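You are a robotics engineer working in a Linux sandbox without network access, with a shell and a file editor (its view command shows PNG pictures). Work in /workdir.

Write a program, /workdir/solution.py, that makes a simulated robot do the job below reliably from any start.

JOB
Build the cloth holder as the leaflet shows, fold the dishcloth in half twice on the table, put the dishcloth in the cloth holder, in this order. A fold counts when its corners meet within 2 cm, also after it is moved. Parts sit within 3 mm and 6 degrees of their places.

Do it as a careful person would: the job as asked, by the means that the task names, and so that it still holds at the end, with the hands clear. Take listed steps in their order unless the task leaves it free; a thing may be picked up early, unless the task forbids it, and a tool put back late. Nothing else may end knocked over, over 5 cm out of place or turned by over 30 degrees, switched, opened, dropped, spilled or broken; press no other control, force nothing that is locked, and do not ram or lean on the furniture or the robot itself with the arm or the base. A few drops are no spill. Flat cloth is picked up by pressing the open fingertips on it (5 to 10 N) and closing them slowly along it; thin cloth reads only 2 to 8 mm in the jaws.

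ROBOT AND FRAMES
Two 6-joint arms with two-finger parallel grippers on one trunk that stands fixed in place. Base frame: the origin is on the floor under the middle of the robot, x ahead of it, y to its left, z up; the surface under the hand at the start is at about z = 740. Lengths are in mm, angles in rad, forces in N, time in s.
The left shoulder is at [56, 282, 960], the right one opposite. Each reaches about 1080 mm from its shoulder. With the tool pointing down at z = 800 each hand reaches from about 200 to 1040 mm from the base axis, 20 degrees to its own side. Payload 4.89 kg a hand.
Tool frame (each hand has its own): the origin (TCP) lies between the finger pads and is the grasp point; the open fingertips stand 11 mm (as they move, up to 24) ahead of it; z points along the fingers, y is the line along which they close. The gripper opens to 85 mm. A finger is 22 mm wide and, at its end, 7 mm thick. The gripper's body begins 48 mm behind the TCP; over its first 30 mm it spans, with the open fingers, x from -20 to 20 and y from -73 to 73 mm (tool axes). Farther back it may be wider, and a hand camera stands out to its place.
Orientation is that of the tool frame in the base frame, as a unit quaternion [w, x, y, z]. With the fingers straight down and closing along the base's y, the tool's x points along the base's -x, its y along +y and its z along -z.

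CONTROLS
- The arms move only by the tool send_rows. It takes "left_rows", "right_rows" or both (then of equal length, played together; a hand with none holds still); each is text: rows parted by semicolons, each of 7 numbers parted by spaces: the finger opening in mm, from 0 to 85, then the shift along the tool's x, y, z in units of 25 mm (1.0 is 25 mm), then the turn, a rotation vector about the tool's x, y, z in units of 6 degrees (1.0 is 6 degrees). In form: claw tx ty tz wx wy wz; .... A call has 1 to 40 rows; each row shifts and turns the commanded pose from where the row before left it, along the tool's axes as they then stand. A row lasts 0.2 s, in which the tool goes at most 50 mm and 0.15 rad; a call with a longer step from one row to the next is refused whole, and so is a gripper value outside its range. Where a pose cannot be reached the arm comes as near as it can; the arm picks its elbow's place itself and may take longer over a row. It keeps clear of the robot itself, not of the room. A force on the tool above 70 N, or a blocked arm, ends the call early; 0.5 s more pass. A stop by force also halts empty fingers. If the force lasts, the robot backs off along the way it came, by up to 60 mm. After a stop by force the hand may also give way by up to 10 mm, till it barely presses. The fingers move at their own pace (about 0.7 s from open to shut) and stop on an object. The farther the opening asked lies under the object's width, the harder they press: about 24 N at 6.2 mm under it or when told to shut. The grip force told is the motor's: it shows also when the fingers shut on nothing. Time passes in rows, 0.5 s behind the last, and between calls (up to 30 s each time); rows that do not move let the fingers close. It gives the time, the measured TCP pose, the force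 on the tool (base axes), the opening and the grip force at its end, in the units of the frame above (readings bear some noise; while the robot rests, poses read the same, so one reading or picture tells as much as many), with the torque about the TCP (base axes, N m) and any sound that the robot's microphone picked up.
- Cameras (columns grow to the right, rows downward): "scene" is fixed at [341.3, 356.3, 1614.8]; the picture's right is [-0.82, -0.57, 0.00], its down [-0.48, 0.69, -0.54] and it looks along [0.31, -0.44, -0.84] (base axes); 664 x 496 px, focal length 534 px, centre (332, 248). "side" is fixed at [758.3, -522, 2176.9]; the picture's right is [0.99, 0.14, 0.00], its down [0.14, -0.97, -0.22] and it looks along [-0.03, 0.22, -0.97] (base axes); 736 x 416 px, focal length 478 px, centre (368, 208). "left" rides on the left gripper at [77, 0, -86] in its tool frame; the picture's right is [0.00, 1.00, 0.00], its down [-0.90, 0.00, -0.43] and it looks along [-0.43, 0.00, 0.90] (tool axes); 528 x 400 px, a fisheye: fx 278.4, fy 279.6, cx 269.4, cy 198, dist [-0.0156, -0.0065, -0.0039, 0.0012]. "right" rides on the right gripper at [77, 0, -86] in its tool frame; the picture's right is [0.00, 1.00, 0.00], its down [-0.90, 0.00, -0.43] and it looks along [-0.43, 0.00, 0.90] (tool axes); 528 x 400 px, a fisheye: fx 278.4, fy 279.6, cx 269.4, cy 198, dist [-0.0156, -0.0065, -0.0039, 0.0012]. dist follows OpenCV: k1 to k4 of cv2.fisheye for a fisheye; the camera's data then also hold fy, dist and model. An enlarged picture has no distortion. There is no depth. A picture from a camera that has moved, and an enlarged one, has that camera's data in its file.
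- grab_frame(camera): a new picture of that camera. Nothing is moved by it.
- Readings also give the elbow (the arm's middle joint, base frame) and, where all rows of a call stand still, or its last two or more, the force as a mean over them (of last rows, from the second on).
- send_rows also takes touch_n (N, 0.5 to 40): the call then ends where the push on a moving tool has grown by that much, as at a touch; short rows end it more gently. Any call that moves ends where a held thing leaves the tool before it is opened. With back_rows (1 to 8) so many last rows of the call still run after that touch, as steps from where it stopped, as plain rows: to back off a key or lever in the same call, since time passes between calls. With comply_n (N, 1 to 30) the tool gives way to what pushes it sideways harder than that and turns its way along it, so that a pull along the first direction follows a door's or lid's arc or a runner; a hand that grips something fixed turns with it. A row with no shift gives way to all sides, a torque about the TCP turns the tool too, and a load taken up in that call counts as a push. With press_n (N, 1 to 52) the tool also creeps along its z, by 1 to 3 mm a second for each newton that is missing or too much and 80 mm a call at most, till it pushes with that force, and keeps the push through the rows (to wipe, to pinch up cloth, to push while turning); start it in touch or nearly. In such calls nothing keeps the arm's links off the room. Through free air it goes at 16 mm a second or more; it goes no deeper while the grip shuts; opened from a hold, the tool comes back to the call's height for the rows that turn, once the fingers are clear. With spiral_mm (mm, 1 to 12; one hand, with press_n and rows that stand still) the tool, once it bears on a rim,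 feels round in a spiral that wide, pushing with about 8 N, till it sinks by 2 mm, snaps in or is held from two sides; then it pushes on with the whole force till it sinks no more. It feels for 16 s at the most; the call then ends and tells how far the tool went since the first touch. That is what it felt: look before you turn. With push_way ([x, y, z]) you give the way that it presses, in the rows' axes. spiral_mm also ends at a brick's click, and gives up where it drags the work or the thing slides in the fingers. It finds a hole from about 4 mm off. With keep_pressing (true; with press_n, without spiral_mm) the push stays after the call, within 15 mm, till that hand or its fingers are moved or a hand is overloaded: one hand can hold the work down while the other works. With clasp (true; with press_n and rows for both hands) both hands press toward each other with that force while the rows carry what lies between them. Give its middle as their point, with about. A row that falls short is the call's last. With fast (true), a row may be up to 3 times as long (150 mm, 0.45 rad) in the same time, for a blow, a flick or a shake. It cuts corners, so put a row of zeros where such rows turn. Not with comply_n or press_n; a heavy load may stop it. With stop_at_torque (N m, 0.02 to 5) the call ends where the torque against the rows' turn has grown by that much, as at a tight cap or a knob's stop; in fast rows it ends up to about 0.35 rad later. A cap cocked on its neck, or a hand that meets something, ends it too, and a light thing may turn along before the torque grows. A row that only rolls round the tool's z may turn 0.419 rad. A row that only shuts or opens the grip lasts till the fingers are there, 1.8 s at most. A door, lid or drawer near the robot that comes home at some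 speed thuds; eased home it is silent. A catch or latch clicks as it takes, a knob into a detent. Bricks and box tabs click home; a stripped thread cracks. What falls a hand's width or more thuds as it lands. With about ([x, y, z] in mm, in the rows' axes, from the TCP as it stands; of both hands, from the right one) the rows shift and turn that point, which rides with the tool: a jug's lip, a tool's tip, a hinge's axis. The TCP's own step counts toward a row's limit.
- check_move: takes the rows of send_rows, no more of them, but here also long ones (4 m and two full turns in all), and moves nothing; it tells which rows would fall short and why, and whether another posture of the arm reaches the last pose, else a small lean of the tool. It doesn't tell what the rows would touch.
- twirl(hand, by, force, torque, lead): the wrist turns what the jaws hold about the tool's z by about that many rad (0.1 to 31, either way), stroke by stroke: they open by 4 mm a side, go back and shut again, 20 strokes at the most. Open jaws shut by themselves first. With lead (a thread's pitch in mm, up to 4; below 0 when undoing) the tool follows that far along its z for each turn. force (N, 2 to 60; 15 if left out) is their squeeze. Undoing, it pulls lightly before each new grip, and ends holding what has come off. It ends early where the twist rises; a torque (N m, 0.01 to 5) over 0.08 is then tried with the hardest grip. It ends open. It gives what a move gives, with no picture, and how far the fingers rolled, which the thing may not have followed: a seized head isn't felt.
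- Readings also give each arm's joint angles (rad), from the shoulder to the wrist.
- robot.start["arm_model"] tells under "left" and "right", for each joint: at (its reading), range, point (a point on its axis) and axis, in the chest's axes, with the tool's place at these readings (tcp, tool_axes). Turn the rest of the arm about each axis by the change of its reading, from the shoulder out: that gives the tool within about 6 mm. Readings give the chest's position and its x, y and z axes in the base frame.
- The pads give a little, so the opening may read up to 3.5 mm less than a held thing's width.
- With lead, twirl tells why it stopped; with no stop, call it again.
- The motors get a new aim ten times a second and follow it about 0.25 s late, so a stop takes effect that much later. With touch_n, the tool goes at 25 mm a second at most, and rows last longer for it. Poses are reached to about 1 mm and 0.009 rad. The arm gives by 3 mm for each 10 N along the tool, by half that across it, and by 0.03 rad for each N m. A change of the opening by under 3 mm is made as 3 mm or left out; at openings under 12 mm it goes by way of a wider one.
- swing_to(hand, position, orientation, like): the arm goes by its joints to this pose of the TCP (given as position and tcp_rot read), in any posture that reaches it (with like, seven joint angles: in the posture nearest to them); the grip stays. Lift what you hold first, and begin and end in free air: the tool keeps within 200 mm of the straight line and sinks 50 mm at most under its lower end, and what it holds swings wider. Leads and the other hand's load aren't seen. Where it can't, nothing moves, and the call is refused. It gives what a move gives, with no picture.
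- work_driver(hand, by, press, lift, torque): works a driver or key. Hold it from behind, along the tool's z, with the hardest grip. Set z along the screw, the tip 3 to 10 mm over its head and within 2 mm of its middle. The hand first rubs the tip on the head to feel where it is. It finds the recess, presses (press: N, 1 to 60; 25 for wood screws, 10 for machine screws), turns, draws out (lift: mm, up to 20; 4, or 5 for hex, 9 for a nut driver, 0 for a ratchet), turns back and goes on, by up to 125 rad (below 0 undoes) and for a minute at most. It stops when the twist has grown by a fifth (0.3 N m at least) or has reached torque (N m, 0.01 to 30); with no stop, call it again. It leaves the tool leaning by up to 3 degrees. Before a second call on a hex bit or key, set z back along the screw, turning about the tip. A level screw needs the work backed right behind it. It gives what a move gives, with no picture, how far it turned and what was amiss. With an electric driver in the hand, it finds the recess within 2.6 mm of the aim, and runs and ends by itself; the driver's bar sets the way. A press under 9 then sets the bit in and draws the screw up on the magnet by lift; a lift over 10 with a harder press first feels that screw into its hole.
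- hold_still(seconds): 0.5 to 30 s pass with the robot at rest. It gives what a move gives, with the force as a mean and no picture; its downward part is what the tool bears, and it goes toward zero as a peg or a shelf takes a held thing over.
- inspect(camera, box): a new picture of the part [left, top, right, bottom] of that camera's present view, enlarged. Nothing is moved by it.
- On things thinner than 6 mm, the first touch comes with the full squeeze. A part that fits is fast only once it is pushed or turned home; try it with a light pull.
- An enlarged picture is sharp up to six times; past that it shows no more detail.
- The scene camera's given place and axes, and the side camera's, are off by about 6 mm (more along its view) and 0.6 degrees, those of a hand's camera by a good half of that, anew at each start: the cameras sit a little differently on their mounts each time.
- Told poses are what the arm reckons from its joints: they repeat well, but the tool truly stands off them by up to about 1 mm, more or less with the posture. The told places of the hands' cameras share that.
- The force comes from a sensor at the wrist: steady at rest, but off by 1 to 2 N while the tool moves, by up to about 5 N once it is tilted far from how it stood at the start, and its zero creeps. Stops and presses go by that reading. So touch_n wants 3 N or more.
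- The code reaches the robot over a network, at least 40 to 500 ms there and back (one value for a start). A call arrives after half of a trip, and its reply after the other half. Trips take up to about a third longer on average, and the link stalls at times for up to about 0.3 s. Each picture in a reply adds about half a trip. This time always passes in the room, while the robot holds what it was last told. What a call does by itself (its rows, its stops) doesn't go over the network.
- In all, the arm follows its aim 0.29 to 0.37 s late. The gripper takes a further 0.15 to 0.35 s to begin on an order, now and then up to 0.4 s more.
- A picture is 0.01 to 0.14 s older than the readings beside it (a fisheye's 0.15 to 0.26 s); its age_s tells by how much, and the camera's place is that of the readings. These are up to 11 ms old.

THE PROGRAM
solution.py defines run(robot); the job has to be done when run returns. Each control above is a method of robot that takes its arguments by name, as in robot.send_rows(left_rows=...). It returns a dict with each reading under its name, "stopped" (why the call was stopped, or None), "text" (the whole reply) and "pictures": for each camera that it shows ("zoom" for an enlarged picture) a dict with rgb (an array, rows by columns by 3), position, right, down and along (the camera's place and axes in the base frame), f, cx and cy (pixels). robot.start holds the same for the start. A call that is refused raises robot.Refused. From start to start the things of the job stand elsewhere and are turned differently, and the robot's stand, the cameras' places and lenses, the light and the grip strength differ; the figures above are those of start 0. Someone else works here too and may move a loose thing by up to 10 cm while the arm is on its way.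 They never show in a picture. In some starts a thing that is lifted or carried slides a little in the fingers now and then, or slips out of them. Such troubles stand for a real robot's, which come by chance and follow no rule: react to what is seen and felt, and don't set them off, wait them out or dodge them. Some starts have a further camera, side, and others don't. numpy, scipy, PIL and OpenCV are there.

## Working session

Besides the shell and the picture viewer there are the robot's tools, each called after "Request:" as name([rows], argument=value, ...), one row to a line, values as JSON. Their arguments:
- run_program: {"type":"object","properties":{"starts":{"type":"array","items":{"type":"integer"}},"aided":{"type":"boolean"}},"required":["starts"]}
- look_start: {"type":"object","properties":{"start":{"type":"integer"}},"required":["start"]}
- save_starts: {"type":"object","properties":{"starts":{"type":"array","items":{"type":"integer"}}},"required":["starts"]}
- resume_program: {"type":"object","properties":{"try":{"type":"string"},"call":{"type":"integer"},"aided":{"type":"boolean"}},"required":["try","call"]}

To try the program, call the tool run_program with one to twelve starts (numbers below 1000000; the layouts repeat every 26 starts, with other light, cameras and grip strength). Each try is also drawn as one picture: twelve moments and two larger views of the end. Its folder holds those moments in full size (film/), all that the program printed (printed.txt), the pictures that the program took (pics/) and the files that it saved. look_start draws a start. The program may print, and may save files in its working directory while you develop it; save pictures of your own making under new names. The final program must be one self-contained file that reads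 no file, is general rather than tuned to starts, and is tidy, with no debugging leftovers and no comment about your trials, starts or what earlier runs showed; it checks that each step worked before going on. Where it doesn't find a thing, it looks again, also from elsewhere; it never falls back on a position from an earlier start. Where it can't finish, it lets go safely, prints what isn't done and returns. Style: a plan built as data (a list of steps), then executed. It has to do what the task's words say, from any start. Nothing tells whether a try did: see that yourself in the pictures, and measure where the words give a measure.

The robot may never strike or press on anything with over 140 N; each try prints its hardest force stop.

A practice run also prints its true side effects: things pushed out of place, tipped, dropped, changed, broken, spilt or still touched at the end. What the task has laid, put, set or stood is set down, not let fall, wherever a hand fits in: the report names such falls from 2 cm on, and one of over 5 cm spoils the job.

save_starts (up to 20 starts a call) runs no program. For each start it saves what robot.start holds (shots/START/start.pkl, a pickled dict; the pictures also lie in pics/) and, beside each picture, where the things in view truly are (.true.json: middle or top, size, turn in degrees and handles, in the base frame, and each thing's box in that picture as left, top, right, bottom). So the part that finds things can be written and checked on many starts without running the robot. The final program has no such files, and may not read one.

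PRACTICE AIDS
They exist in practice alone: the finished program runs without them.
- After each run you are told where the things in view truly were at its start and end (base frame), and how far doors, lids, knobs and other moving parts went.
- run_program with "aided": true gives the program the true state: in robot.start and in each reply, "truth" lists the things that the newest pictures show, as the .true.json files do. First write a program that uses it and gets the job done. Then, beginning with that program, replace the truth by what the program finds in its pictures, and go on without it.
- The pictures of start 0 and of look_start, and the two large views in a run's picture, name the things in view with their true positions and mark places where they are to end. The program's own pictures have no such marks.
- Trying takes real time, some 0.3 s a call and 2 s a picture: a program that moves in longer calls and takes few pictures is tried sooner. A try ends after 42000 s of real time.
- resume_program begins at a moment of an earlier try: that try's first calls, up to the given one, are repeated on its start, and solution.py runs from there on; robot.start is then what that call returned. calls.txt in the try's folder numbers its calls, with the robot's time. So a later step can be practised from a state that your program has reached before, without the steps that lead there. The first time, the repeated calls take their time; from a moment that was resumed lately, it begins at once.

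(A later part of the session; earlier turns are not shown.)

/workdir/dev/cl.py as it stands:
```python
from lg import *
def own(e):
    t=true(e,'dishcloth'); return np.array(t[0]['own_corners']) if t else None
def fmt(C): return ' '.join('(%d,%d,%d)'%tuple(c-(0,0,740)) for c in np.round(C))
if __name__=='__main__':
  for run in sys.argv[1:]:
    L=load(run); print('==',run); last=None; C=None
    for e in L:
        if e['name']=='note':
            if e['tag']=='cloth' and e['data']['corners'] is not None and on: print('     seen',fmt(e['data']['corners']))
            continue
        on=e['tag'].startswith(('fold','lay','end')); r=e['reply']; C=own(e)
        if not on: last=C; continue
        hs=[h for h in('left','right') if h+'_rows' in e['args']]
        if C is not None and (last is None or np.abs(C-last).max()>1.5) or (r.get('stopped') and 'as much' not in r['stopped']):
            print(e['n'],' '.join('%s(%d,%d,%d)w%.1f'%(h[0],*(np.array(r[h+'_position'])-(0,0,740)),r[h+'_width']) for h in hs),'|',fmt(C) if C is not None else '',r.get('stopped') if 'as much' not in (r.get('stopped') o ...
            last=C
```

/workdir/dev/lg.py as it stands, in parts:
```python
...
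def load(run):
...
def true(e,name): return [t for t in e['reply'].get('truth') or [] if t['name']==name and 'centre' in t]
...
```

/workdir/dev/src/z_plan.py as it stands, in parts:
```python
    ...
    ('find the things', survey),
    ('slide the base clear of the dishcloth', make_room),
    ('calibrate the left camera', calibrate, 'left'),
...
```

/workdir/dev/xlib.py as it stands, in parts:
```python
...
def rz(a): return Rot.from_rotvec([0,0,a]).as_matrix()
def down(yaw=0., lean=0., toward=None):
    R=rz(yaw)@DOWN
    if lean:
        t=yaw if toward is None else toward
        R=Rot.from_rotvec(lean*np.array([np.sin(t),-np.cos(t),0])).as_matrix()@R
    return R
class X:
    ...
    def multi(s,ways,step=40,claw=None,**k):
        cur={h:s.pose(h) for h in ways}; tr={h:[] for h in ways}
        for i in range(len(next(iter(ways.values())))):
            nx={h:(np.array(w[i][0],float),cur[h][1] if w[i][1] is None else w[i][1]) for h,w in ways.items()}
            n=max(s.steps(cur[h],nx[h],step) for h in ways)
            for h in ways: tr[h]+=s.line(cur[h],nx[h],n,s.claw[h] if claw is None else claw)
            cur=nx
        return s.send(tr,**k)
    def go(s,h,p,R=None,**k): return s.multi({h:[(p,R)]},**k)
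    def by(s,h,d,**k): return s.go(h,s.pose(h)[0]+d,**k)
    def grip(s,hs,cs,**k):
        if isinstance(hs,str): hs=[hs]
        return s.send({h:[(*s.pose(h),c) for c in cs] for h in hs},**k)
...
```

```bash
cd /workdir/dev; python3 - <<'E'
from lg import *
for run,lo,hi in (('024_start48',228,243),('024_start29',48,70)):
    for e in load(run):
        if not lo<=e['n']<=hi: continue
        if e['name']=='note':
            if e['tag']=='fit': d=e['data']; print('      fit',d['by'],d['pos'],round(d['sup'],2))
            continue
        r=e['reply']
        if 'left_rows' in e['args']:
            p=np.array(r['left_position']); t=min(true(e,'holder rail' if '48' in run else 'corner post'),key=lambda t:np.linalg.norm(t['centre']-p))
            print(e['n'],r['time_s'],p,'w',r['left_width'],r['left_wrist_force'],t['centre'],t['yaw'],t['tilt'],(r['stopped'] or '')[:45],[k for k in e['args'] if 'rows' not in k])
E
cat ../runs/024_start29/printed.txt | head -0; python3 lg.py 024_start29 8 28 a| sed -e 's/slide the base cle//' -e "s/{'stopped.*asked.*/TOUCH/" | cut -c1-140
```

```text
232 484.7 [729.3 -37.8 989.4] w 32.0 [-0.1, 0.4, -0.6] [729.0, -1.0, 752.0] 180.0 0  []
      fit loose_rails [728.7  -1.3 758.7] 0.86
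234 488.4 [729.1  18.5 809.2] w 32.0 [0.2, -0.2, 0.5] [729.0, -1.0, 752.0] 180.0 0  []
      fit pick_rail [728.8  -1.  757.7] 1.0
236 491.2 [729.3  18.7 770.9] w 32.0 [-0.2, -0.1, -0.1] [729.0, -1.0, 752.0] 180.0 0  ['touch_n']
237 493.0 [729.4  18.7 771.1] w 14.0 [0.1, 0.2, 0.0] [730.0, -1.0, 752.0] -180.0 0  []
238 494.9 [729.4  19.1 865. ] w 14.0 [0.3, 0.2, -0.4] [730.0, -1.0, 846.0] -180.0 0  []
239 498.6 [ 789.8  302.8 1044.2] w 14.0 [0.1, -0.5, -0.3] [810.0, 303.0, 1025.0] -90.0 1  []
      fit find_base [757.2 300.9 754. ] 0.5
241 501.1 [822.  309.5 966.5] w 0.0 [0.3, 0.1, -0.4] [759.0, 405.0, 801.0] -91.0 0 stopped in row 7 (left hand): the held thing  []
242 502.9 [821.7 309.2 967. ] w 40.2 [0.4, -0.1, -0.2] [759.0, 405.0, 801.0] -91.0 0  []
48 110.8 [ 494.5 -219.8  876.5] w 39.7 [-0.5, 0.1, 0.2] [482.0, -218.0, 784.0] -88.0 0  []
      fit find_standing_posts [ 481.8 -217.8  749.9] 0.85
      fit check_post [ 480.1 -217.8  754. ] 0.92
50 112.1 [ 480.4 -218.1  850.6] w 39.7 [0.1, -0.5, 0.3] [482.0, -218.0, 784.0] -88.0 0  []
51 115.1 [ 480.5 -218.2  797.7] w 39.7 [-0.2, -0.3, 0.3] [482.0, -218.0, 784.0] -88.0 0  ['touch_n']
52 116.9 [ 480.6 -218.   797.9] w 14.1 [-0.1, -0.2, 0.2] [482.0, -218.0, 784.0] -88.0 1  []
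53 122.3 [662.5 432.2 838.1] w 14.1 [0.2, -0.3, -0.3] [664.0, 432.0, 824.0] -88.0 1  []
      fit sight_socket [545.  335.2 754. ] 0.9
55 123.7 [653.4 436.  820.3] w 14.1 [0.2, -0.7, 0.0] [654.0, 436.0, 807.0] -88.0 1  []
56 125.3 [652.6 435.7 813.9] w 14.1 [-0.5, -0.5, 0.2] [654.0, 436.0, 800.0] -88.0 1 stopped in row 5 (left hand): the force on th ['touch_n']
57 126.5 [652.8 435.6 813.9] w 14.1 [-0.3, -0.3, 0.2] [654.0, 435.0, 800.0] -88.0 1 stopped in row 2 (left hand): the force on th ['touch_n']
58 127.6 [652.6 435.6 813.8] w 14.1 [0.1, -0.4, -0.2] [654.0, 435.0, 800.0] -88.0 1 stopped in row 2 (left hand): the force on th ['touch_n']
59 130.7 [651.3 436.  801.7] w 14.1 [-0.2, -0.3, 1.9] [653.0, 436.0, 788.0] -88.0 0 stopped in row 3 (left hand): it sank and bea ['press_n', 'spiral_mm', 'push_way']
60 148.0 [641.7 432.6 799.8] w 13.7 [4.6, -5.5, 7.3] [643.0, 432.0, 788.0] -77.0 3  ['press_n', 'spiral_mm', 'push_way']
61 149.8 [641.7 432.6 799.9] w 40.3 [-0.2, -0.4, -0.2] [644.0, 432.0, 788.0] -78.0 0  []
62 151.6 [662.7 436.3 874.3] w 40.3 [-0.4, -0.4, -0.3] [644.0, 432.0, 788.0] -78.0 0  []
63 152.6 [664.5 435.1 878.8] w 40.3 [-0.3, -0.2, 0.1] [644.0, 432.0, 788.0] -78.0 0  []
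      fit find_standing_posts [644.6 432.  752.2] 0.83
      fit check_post [644.  432.1 754. ] 0.96
65 153.8 [664.5 435.1 890.8] w 40.3 [-0.1, -0.4, -0.3] [644.0, 432.0, 788.0] -78.0 0  []
66 155.8 [ 683.6  437.5 1040.9] w 40.3 [-0.3, -0.3, -0.5] [644.0, 432.0, 788.0] -78.0 0  []
      fit find_standing_posts [644.8 431.6 744.6] 0.81
68 159.0 [657.4 431.8 868.9] w 40.3 [-0.3, 0.1, 0.5] [644.0, 432.0, 788.0] -78.0 0  []
      fit find_standing_posts [644.7 431.7 752.6] 0.79
      fit check_post [649.  431.2 740. ] 0.58
70 160.3 [648.7 431.4 836.5] w 40.3 [-0.3, -0.7, 0.3] [644.0, 432.0, 788.0] -78.0 0  []
8  send 17.1 r[624.5 110.2 755.7] w85.3 F[0.2 0.1 2.1] | TOUCH
9  send 18.7 r[625.7 111.2 752.4] w87.6 F[ 0.3 -0.7 19.5] | dishcloth[607, 20, 743] yNone tNone 
10  send 22.4 l[686.9 390.4 845. ] w52.5 F[-0.3 -0.4  0. ] | dishcloth[607, 21, 743] yNone tNone 
11  send 25.8 l[686.7 390.9 780.4] w52.5 F[-0.6 -0.7  0.3] | 
12  send 27.6 l[686.5 391.6 780.4] w22.9 F[-1.3  2.5  0.7] | holder[562, 317, 754] y-105.0 t0 
13  send 30.0 l[653.1 440.5 780.3] w22.9 F[ 1.1 -4.6  2.8] | holder[546, 346, 754] y-95.0 t0 
14  send 31.5 l[652.2 441.8 779.9] w52.5 F[-0.2 -0.5  0. ] | 
15  send 35.2 l[ 580.4  339.6 1045. ] w52.5 F[-0.2 -0.2 -0.6] | 
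16  insp None  | 
17  send 38.1 l[448.6 457.2 845.9] w52.5 F[ 0.  -0.2  0.1] | 
18  send 41.7 l[448.8 455.3 780. ] w52.5 F[-0.3 -0.4  0.5] | 
19  send 43.5 l[449.3 456.2 779.8] w22.9 F[-1.3  2.   0.4] | holder[546, 344, 754] y-95.0 t0 
20  send 44.6 l[443.3 441.5 780.1] w22.9 F[-1.5  1.5 -0.1] | holder[545, 335, 754] y-92.0 t0 
21  send 46.0 l[443.3 441.5 780.5] w52.7 F[ 0.1 -0.2 -0.3] | holder[546, 335, 754] y-92.0 t0 
22  send 48.8 l[ 579.3  340.8 1045. ] w52.7 F[-0.2 -0.6 -0.4] | 
23  insp None  | 
24  send 51.5 r[624.9 110.5 745.3] w88.0 F[-0.3  0.1 11.4] | dishcloth[608, 23, 744] yNone tNone 
25  send 54.7 l[429.1 691.9 959.5] w52.7 F[ 0.1 -0.4  0.1] | 
26  send 58.9 r[ 623.3   19.  1091. ] w85.3 F[ 0.   0.3 -0.2] | dishcloth[609, 23, 744] yNone tNone 
27  send 59.9 r[ 622.6   18.1 1096.1] w85.3 F[ 0.2  0.  -0.7] | 
28  insp None  | 
```

```bash
cd /workdir/dev; cat > hk.py <<'E'
from lg import *
from cl import own
for e in load(sys.argv[1]):
    if e['name']!='send_rows' or not int(sys.argv[2])<=e['n']<=int(sys.argv[3]): continue
    r=e['reply']; b=true(e,'cloth holder'); C=own(e)
    if b and C is not None and (np.linalg.norm(r['left_wrist_force'])>6 or 'keep_pressing' in e['args']):
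        b=b[0]; Q=Rotation.from_rotvec([0,0,np.radians(b['yaw']+90)]).as_matrix()
        print(e['n'],np.int32(r['left_position']),r['left_width'],np.int32(r['left_wrist_force']),'R',np.int32(r['right_position']),np.int32(r['right_wrist_force']),np.int32(b['centre'][:2]),b['yaw']+90,np.int32((C[0]-b['centre'])@Q),np.int32(C[1]))
E
python3 hk.py 024_start40 0 130
```

```text
12 [428 693 962] 85.1 [ 0 -1  0] R [603 -89 752] [-1 -1 22] [607  98] 6.0 [-117 -111    2] [ 496 -321  745]
16 [496 237 781] 22.7 [  4 -17   0] R [603 -85 750] [-3  8 23] [610 144] 6.0 [-117 -108    2] [ 479 -272  745]
24 [496 237 780] 22.7 [  4 -18   0] R [604 -85 750] [-2  8 25] [611 148] 7.0 [-116 -109    1] [ 479 -271  745]
39 [496 236 781] 22.7 [  5 -20   0] R [603 -85 750] [-3  9 24] [610 145] 7.0 [-117 -107    1] [ 478 -270  745]
47 [496 237 781] 22.7 [  5 -18   1] R [603 -85 750] [-2  9 24] [612 150] 9.0 [-119 -106    2] [ 478 -267  745]
62 [496 236 781] 22.7 [  4 -20   0] R [603 -85 750] [-3  9 25] [611 145] 7.0 [-117 -106    1] [ 478 -269  745]
70 [496 237 780] 22.7 [  5 -19   0] R [603 -85 750] [-3  9 25] [612 150] 9.0 [-119 -106    2] [ 477 -267  745]
112 [430 693 959] 52.8 [0 0 0] R [585 -47 752] [-1 -1 22] [601 136] 2.0 [-118 -109    2] [ 467 -265  745]
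116 [495 268 780] 22.7 [  3 -17   0] R [584 -43 751] [-4  8 24] [601 168] 2.0 [-116 -109    1] [ 457 -238  745]
123 [495 268 780] 22.7 [  4 -15   0] R [584 -44 750] [-2  8 25] [603 172] 4.0 [-117 -108    2] [ 456 -237  745]
```

View /workdir/runs/024_start40/film.png

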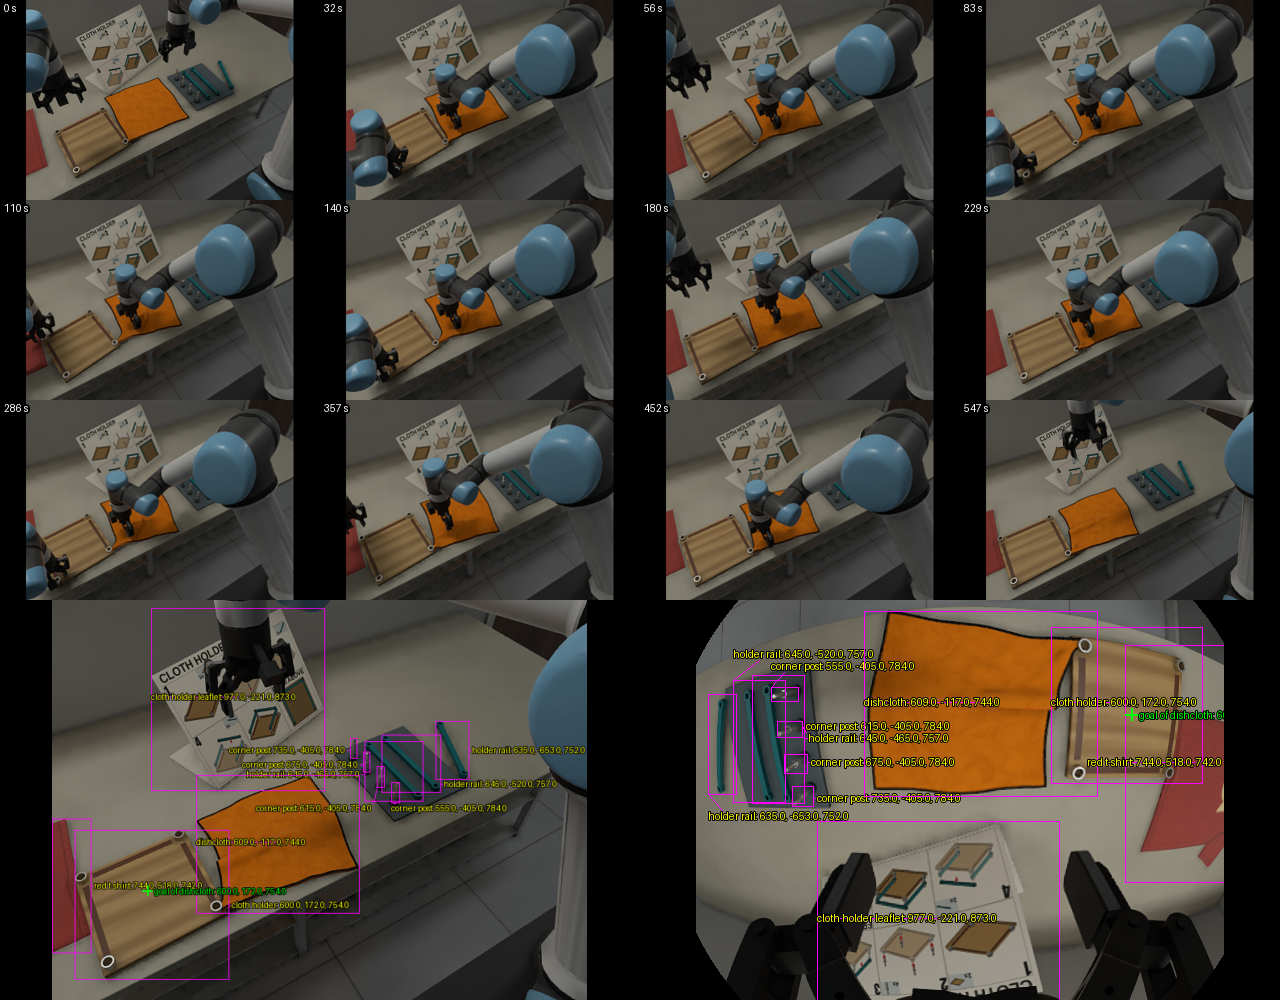

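```bash
cd /workdir; cat > dev/e16.py <<'E'
def run(robot):
    x=X(robot); t0=time.time()
    def st(tag):
        C=np.array(x.true('dishcloth')[0]['own_corners']); b=x.true('cloth holder')[0]; Q=rz(np.radians(b['yaw']+90))
        print(tag,'corner',C[0],'local',(C[0]-b['centre'])@Q,b['centre'],b['yaw'],b['tilt'],'F',x.s['right_wrist_force'],x.s['right_width'],x.s['stopped'] if 'stopped' in x.s else ''); return C,np.array(b['centre']),Q
    C,c,Q=st('start')
    x.go('left',[430,690,1000],down(0))
    k=C[0]*[1,1,0]+[0,0,740+24]
    x.go('right',k+[0,-50,45],down(np.pi/2,.5,np.pi/2)); robot.inspect(camera='right',box=[200,100,340,210])
    p=k+[16,-42,0]
    x.multi({'right':[(p+[0,0,60],down(np.pi/2)),(p+[0,0,5],down(np.pi/2))]},claw=46)
    x.grip('right',[46]*4+list(np.linspace(46,0,8))+[0,0],press_n=7); st('grip')
    for d in ([14,-35,35],[10,-20,55],[8,-5,65],[8,0,75],[8,0,85],[8,0,100],[16,-60,50],[16,-65,5]):
        x.go('right',k+d,step=8); st(d)
    x.grip('right',[46]); x.by('right',[0,0,100]); st('end')
E
cat dev/xlib.py dev/e16.py > solution.py
```

```text
(no output)
```

Request:
run_program(starts=[40,14], aided=true)

```text
start 40: the program ran to its end; ended at 35 s after 15 calls; force stops 0; side effects: none; picture: runs/025_start40/film.png
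truly, at the start (base frame, mm): cloth holder middle [607.0, 98.0, 754.0], turned -84.0 degrees; corner post middle [555.0, -405.0, 784.0], turned -90.0 degrees; corner post middle [615.0, -405.0, 784.0], turned -90.0 degrees; corner post middle [675.0, -405.0, 784.0], turned -90.0 degrees; corner post middle [735.0, -405.0, 784.0], turned -90.0 degrees; holder rail middle [635.0, -653.0, 752.0], turned -114.0 degrees; holder rail middle [645.0, -520.0, 757.0], turned -90.0 degrees; holder rail middle [645.0, -465.0, 757.0], turned -90.0 degrees; dishcloth middle [655.0, -179.0, 743.0], its own corners [[502.0, -25.0, 757.0], [497.0, -321.0, 745.0], [800.0, -332.0, 743.0], [803.0, -30.0, 743.0]], 100% lying open; table top [845.0, -190.0, 740.0], turned 90.0 degrees; cloth holder top [607.0, 98.0, 754.0], turned -84.0 degrees; rail board middle [645.0, -490.0, 750.0], turned -90.0 degrees; cloth holder leaflet middle [977.0, -221.0, 873.0], turned -69.0 degrees
truly, at the end (base frame, mm): cloth holder middle [608.0, 87.0, 756.0], turned -82.0 degrees; corner post middle [555.0, -405.0, 784.0], turned -90.0 degrees; corner post middle [615.0, -405.0, 784.0], turned -90.0 degrees; corner post middle [675.0, -405.0, 784.0], turned -90.0 degrees; corner post middle [735.0, -405.0, 784.0], turned -90.0 degrees; holder rail middle [635.0, -653.0, 752.0], turned -114.0 degrees; holder rail middle [645.0, -520.0, 757.0], turned -90.0 degrees; holder rail middle [645.0, -465.0, 757.0], turned -90.0 degrees; dishcloth middle [601.0, -139.0, 745.0], its own corners [[471.0, -70.0, 756.0], [425.0, -239.0, 743.0], [722.0, -298.0, 743.0], [749.0, 3.0, 743.0]], 85% lying open; table top [845.0, -190.0, 740.0], turned 90.0 degrees; cloth holder top [608.0, 87.0, 756.0], turned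 -82.0 degrees; rail board middle [645.0, -490.0, 750.0], turned -90.0 degrees; red t-shirt middle [745.0, 516.0, 742.0], its own corners (two of the hem, then the upper outer ends) [[578.0, 285.0, 742.0], [911.0, 285.0, 742.0], [997.0, 631.0, 743.0], [493.0, 631.0, 743.0]], the middle of its top edge [745.0, 719.0, 742.0], 100% lying open
start corner [502. -25. 757.] local [-117.3 -111.4    3. ] [607.0, 98.0, 754.0] -84.0 0 F [0.0, 0.0, 0.0] 85.1 None
grip corner [503. -27. 762.] local [-116.5 -113.4    8. ] [607.0, 98.0, 754.0] -84.0 0 F [1.7, 0.0, 7.2] 8.3 None
[14, -35, 35] corner [510. -28. 763.] local [-109.6 -115.2    9. ] [607.0, 98.0, 754.0] -84.0 0 F [0.7, 0.6, -1.9] 3.5 None
[10, -20, 55] corner [508. -24. 780.] local [-108.4 -115.    18. ] [606.0, 100.0, 762.0] -85.0 4 F [0.4, -0.3, -2.8] 3.5 None
[8, -5, 65] corner [503. -19. 788.] local [-107.3 -115.8   22. ] [602.0, 104.0, 766.0] -86.0 6 F [-0.2, -1.2, -3.1] 3.5 None
[8, 0, 75] corner [501. -14. 799.] local [-106.1 -114.6   27. ] [601.0, 106.0, 772.0] -87.0 9 F [-0.7, -1.0, -3.3] 3.5 None
[8, 0, 85] corner [501. -12. 808.] local [-106.1 -113.6   32. ] [601.0, 107.0, 776.0] -87.0 11 F [-0.2, -0.8, -3.3] 3.5 None
[8, 0, 100] corner [504. -10. 823.] local [-106.1 -111.9   39. ] [602.0, 109.0, 784.0] -86.0 14 F [-0.5, -0.3, -3.6] 3.5 None
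[16, -60, 50] corner [517. -46. 784.] local [-108.6 -119.    28. ] [608.0, 87.0, 756.0] -82.0 1 F [-0.2, 0.1, 0.6] 3.5 None
[16, -65, 5] corner [522. -49. 752.] local [-104.1 -122.7   -4. ] [608.0, 87.0, 756.0] -82.0 1 F [-0.1, 2.3, 10.8] 3.5 None
end corner [471. -70. 756.] local [-157.5 -136.4    0. ] [608.0, 87.0, 756.0] -82.0 1 F [-0.2, 0.1, 0.0] 46.4 None

start 14: the program ran to its end; ended at 38 s after 15 calls; force stops 0; side effects: none; picture: runs/025_start14/film.png
truly, at the start (base frame, mm): cloth holder middle [607.0, 98.0, 754.0], turned -84.0 degrees; corner post middle [555.0, -405.0, 784.0], turned -90.0 degrees; corner post middle [615.0, -405.0, 784.0], turned -90.0 degrees; corner post middle [675.0, -405.0, 784.0], turned -90.0 degrees; corner post middle [735.0, -405.0, 784.0], turned -90.0 degrees; holder rail middle [635.0, -652.0, 752.0], turned -114.0 degrees; holder rail middle [645.0, -520.0, 757.0], turned -90.0 degrees; holder rail middle [645.0, -465.0, 757.0], turned -90.0 degrees; dishcloth middle [655.0, -179.0, 743.0], its own corners [[502.0, -25.0, 757.0], [497.0, -321.0, 745.0], [800.0, -332.0, 743.0], [804.0, -30.0, 743.0]], 100% lying open; table top [845.0, -190.0, 740.0], turned 90.0 degrees; cloth holder top [607.0, 98.0, 754.0], turned -84.0 degrees; rail board middle [645.0, -490.0, 750.0], turned -90.0 degrees; cloth holder leaflet middle [977.0, -221.0, 873.0], turned -69.0 degrees
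truly, at the end (base frame, mm): cloth holder middle [604.0, 74.0, 757.0], turned -81.0 degrees; corner post middle [555.0, -405.0, 784.0], turned -90.0 degrees; corner post middle [615.0, -405.0, 784.0], turned -90.0 degrees; corner post middle [675.0, -405.0, 784.0], turned -90.0 degrees; corner post middle [735.0, -405.0, 784.0], turned -90.0 degrees; holder rail middle [635.0, -652.0, 752.0], turned -114.0 degrees; holder rail middle [645.0, -520.0, 757.0], turned -90.0 degrees; holder rail middle [645.0, -465.0, 757.0], turned -90.0 degrees; dishcloth middle [603.0, -139.0, 746.0], its own corners [[507.0, -62.0, 762.0], [427.0, -237.0, 744.0], [725.0, -295.0, 743.0], [743.0, 5.0, 742.0]], 83% lying open; table top [845.0, -190.0, 740.0], turned 90.0 degrees; cloth holder top [604.0, 74.0, 757.0], turned -81.0 degrees; rail board middle [645.0, -490.0, 750.0], turned -90.0 degrees; red t-shirt middle [745.0, 517.0, 742.0], its own corners (two of the hem, then the upper outer ends) [[578.0, 285.0, 742.0], [911.0, 285.0, 742.0], [997.0, 631.0, 743.0], [492.0, 631.0, 743.0]], the middle of its top edge [745.0, 719.0, 742.0], 100% lying open
start corner [502. -25. 757.] local [-117.3 -111.4    3. ] [607.0, 98.0, 754.0] -84.0 0 F [0.0, 0.0, 0.0] 85.2 None
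grip corner [502. -26. 761.] local [-117.4 -112.3    7. ] [607.0, 98.0, 754.0] -84.0 0 F [2.0, 0.9, 6.9] 8.1 None
[14, -35, 35] corner [513. -30. 765.] local [-109.8 -114.5   10. ] [608.0, 97.0, 755.0] -83.0 1 F [1.2, 1.0, -3.7] 3.1 None
[10, -20, 55] corner [506. -22. 788.] local [-108.4 -115.    21. ] [604.0, 102.0, 767.0] -85.0 6 F [0.3, -0.1, -3.1] 3.1 None
[8, -5, 65] corner [500. -14. 799.] local [-107.1 -114.5   28. ] [601.0, 106.0, 771.0] -87.0 8 F [-0.7, -1.0, -3.2] 3.1 None
[8, 0, 75] corner [499. -11. 810.] local [-107.1 -113.6   33. ] [600.0, 108.0, 777.0] -87.0 11 F [-1.3, -0.8, -2.9] 3.1 None
[8, 0, 85] corner [499.  -8. 818.] local [-107.  -112.6   37. ] [600.0, 110.0, 781.0] -87.0 13 F [-1.1, -1.0, -2.9] 3.1 None
[8, 0, 100] corner [502.  -5. 833.] local [-106.9 -108.8   44. ] [601.0, 111.0, 789.0] -86.0 17 F [-0.5, -0.2, -3.6] 3.1 None
[16, -60, 50] corner [514. -56. 776.] local [-109.4 -115.3   15. ] [604.0, 75.0, 761.0] -81.0 3 F [0.6, 1.9, -3.0] 3.1 None
[16, -65, 5] corner [508. -60. 761.] local [-115.8 -117.3    5. ] [604.0, 74.0, 756.0] -81.0 1 F [-1.2, 2.1, 12.0] 3.1 None
end corner [507. -62. 762.] local [-117.1 -119.2    5. ] [604.0, 74.0, 757.0] -81.0 1 F [-0.4, 0.2, 0.0] 46.5 None
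```

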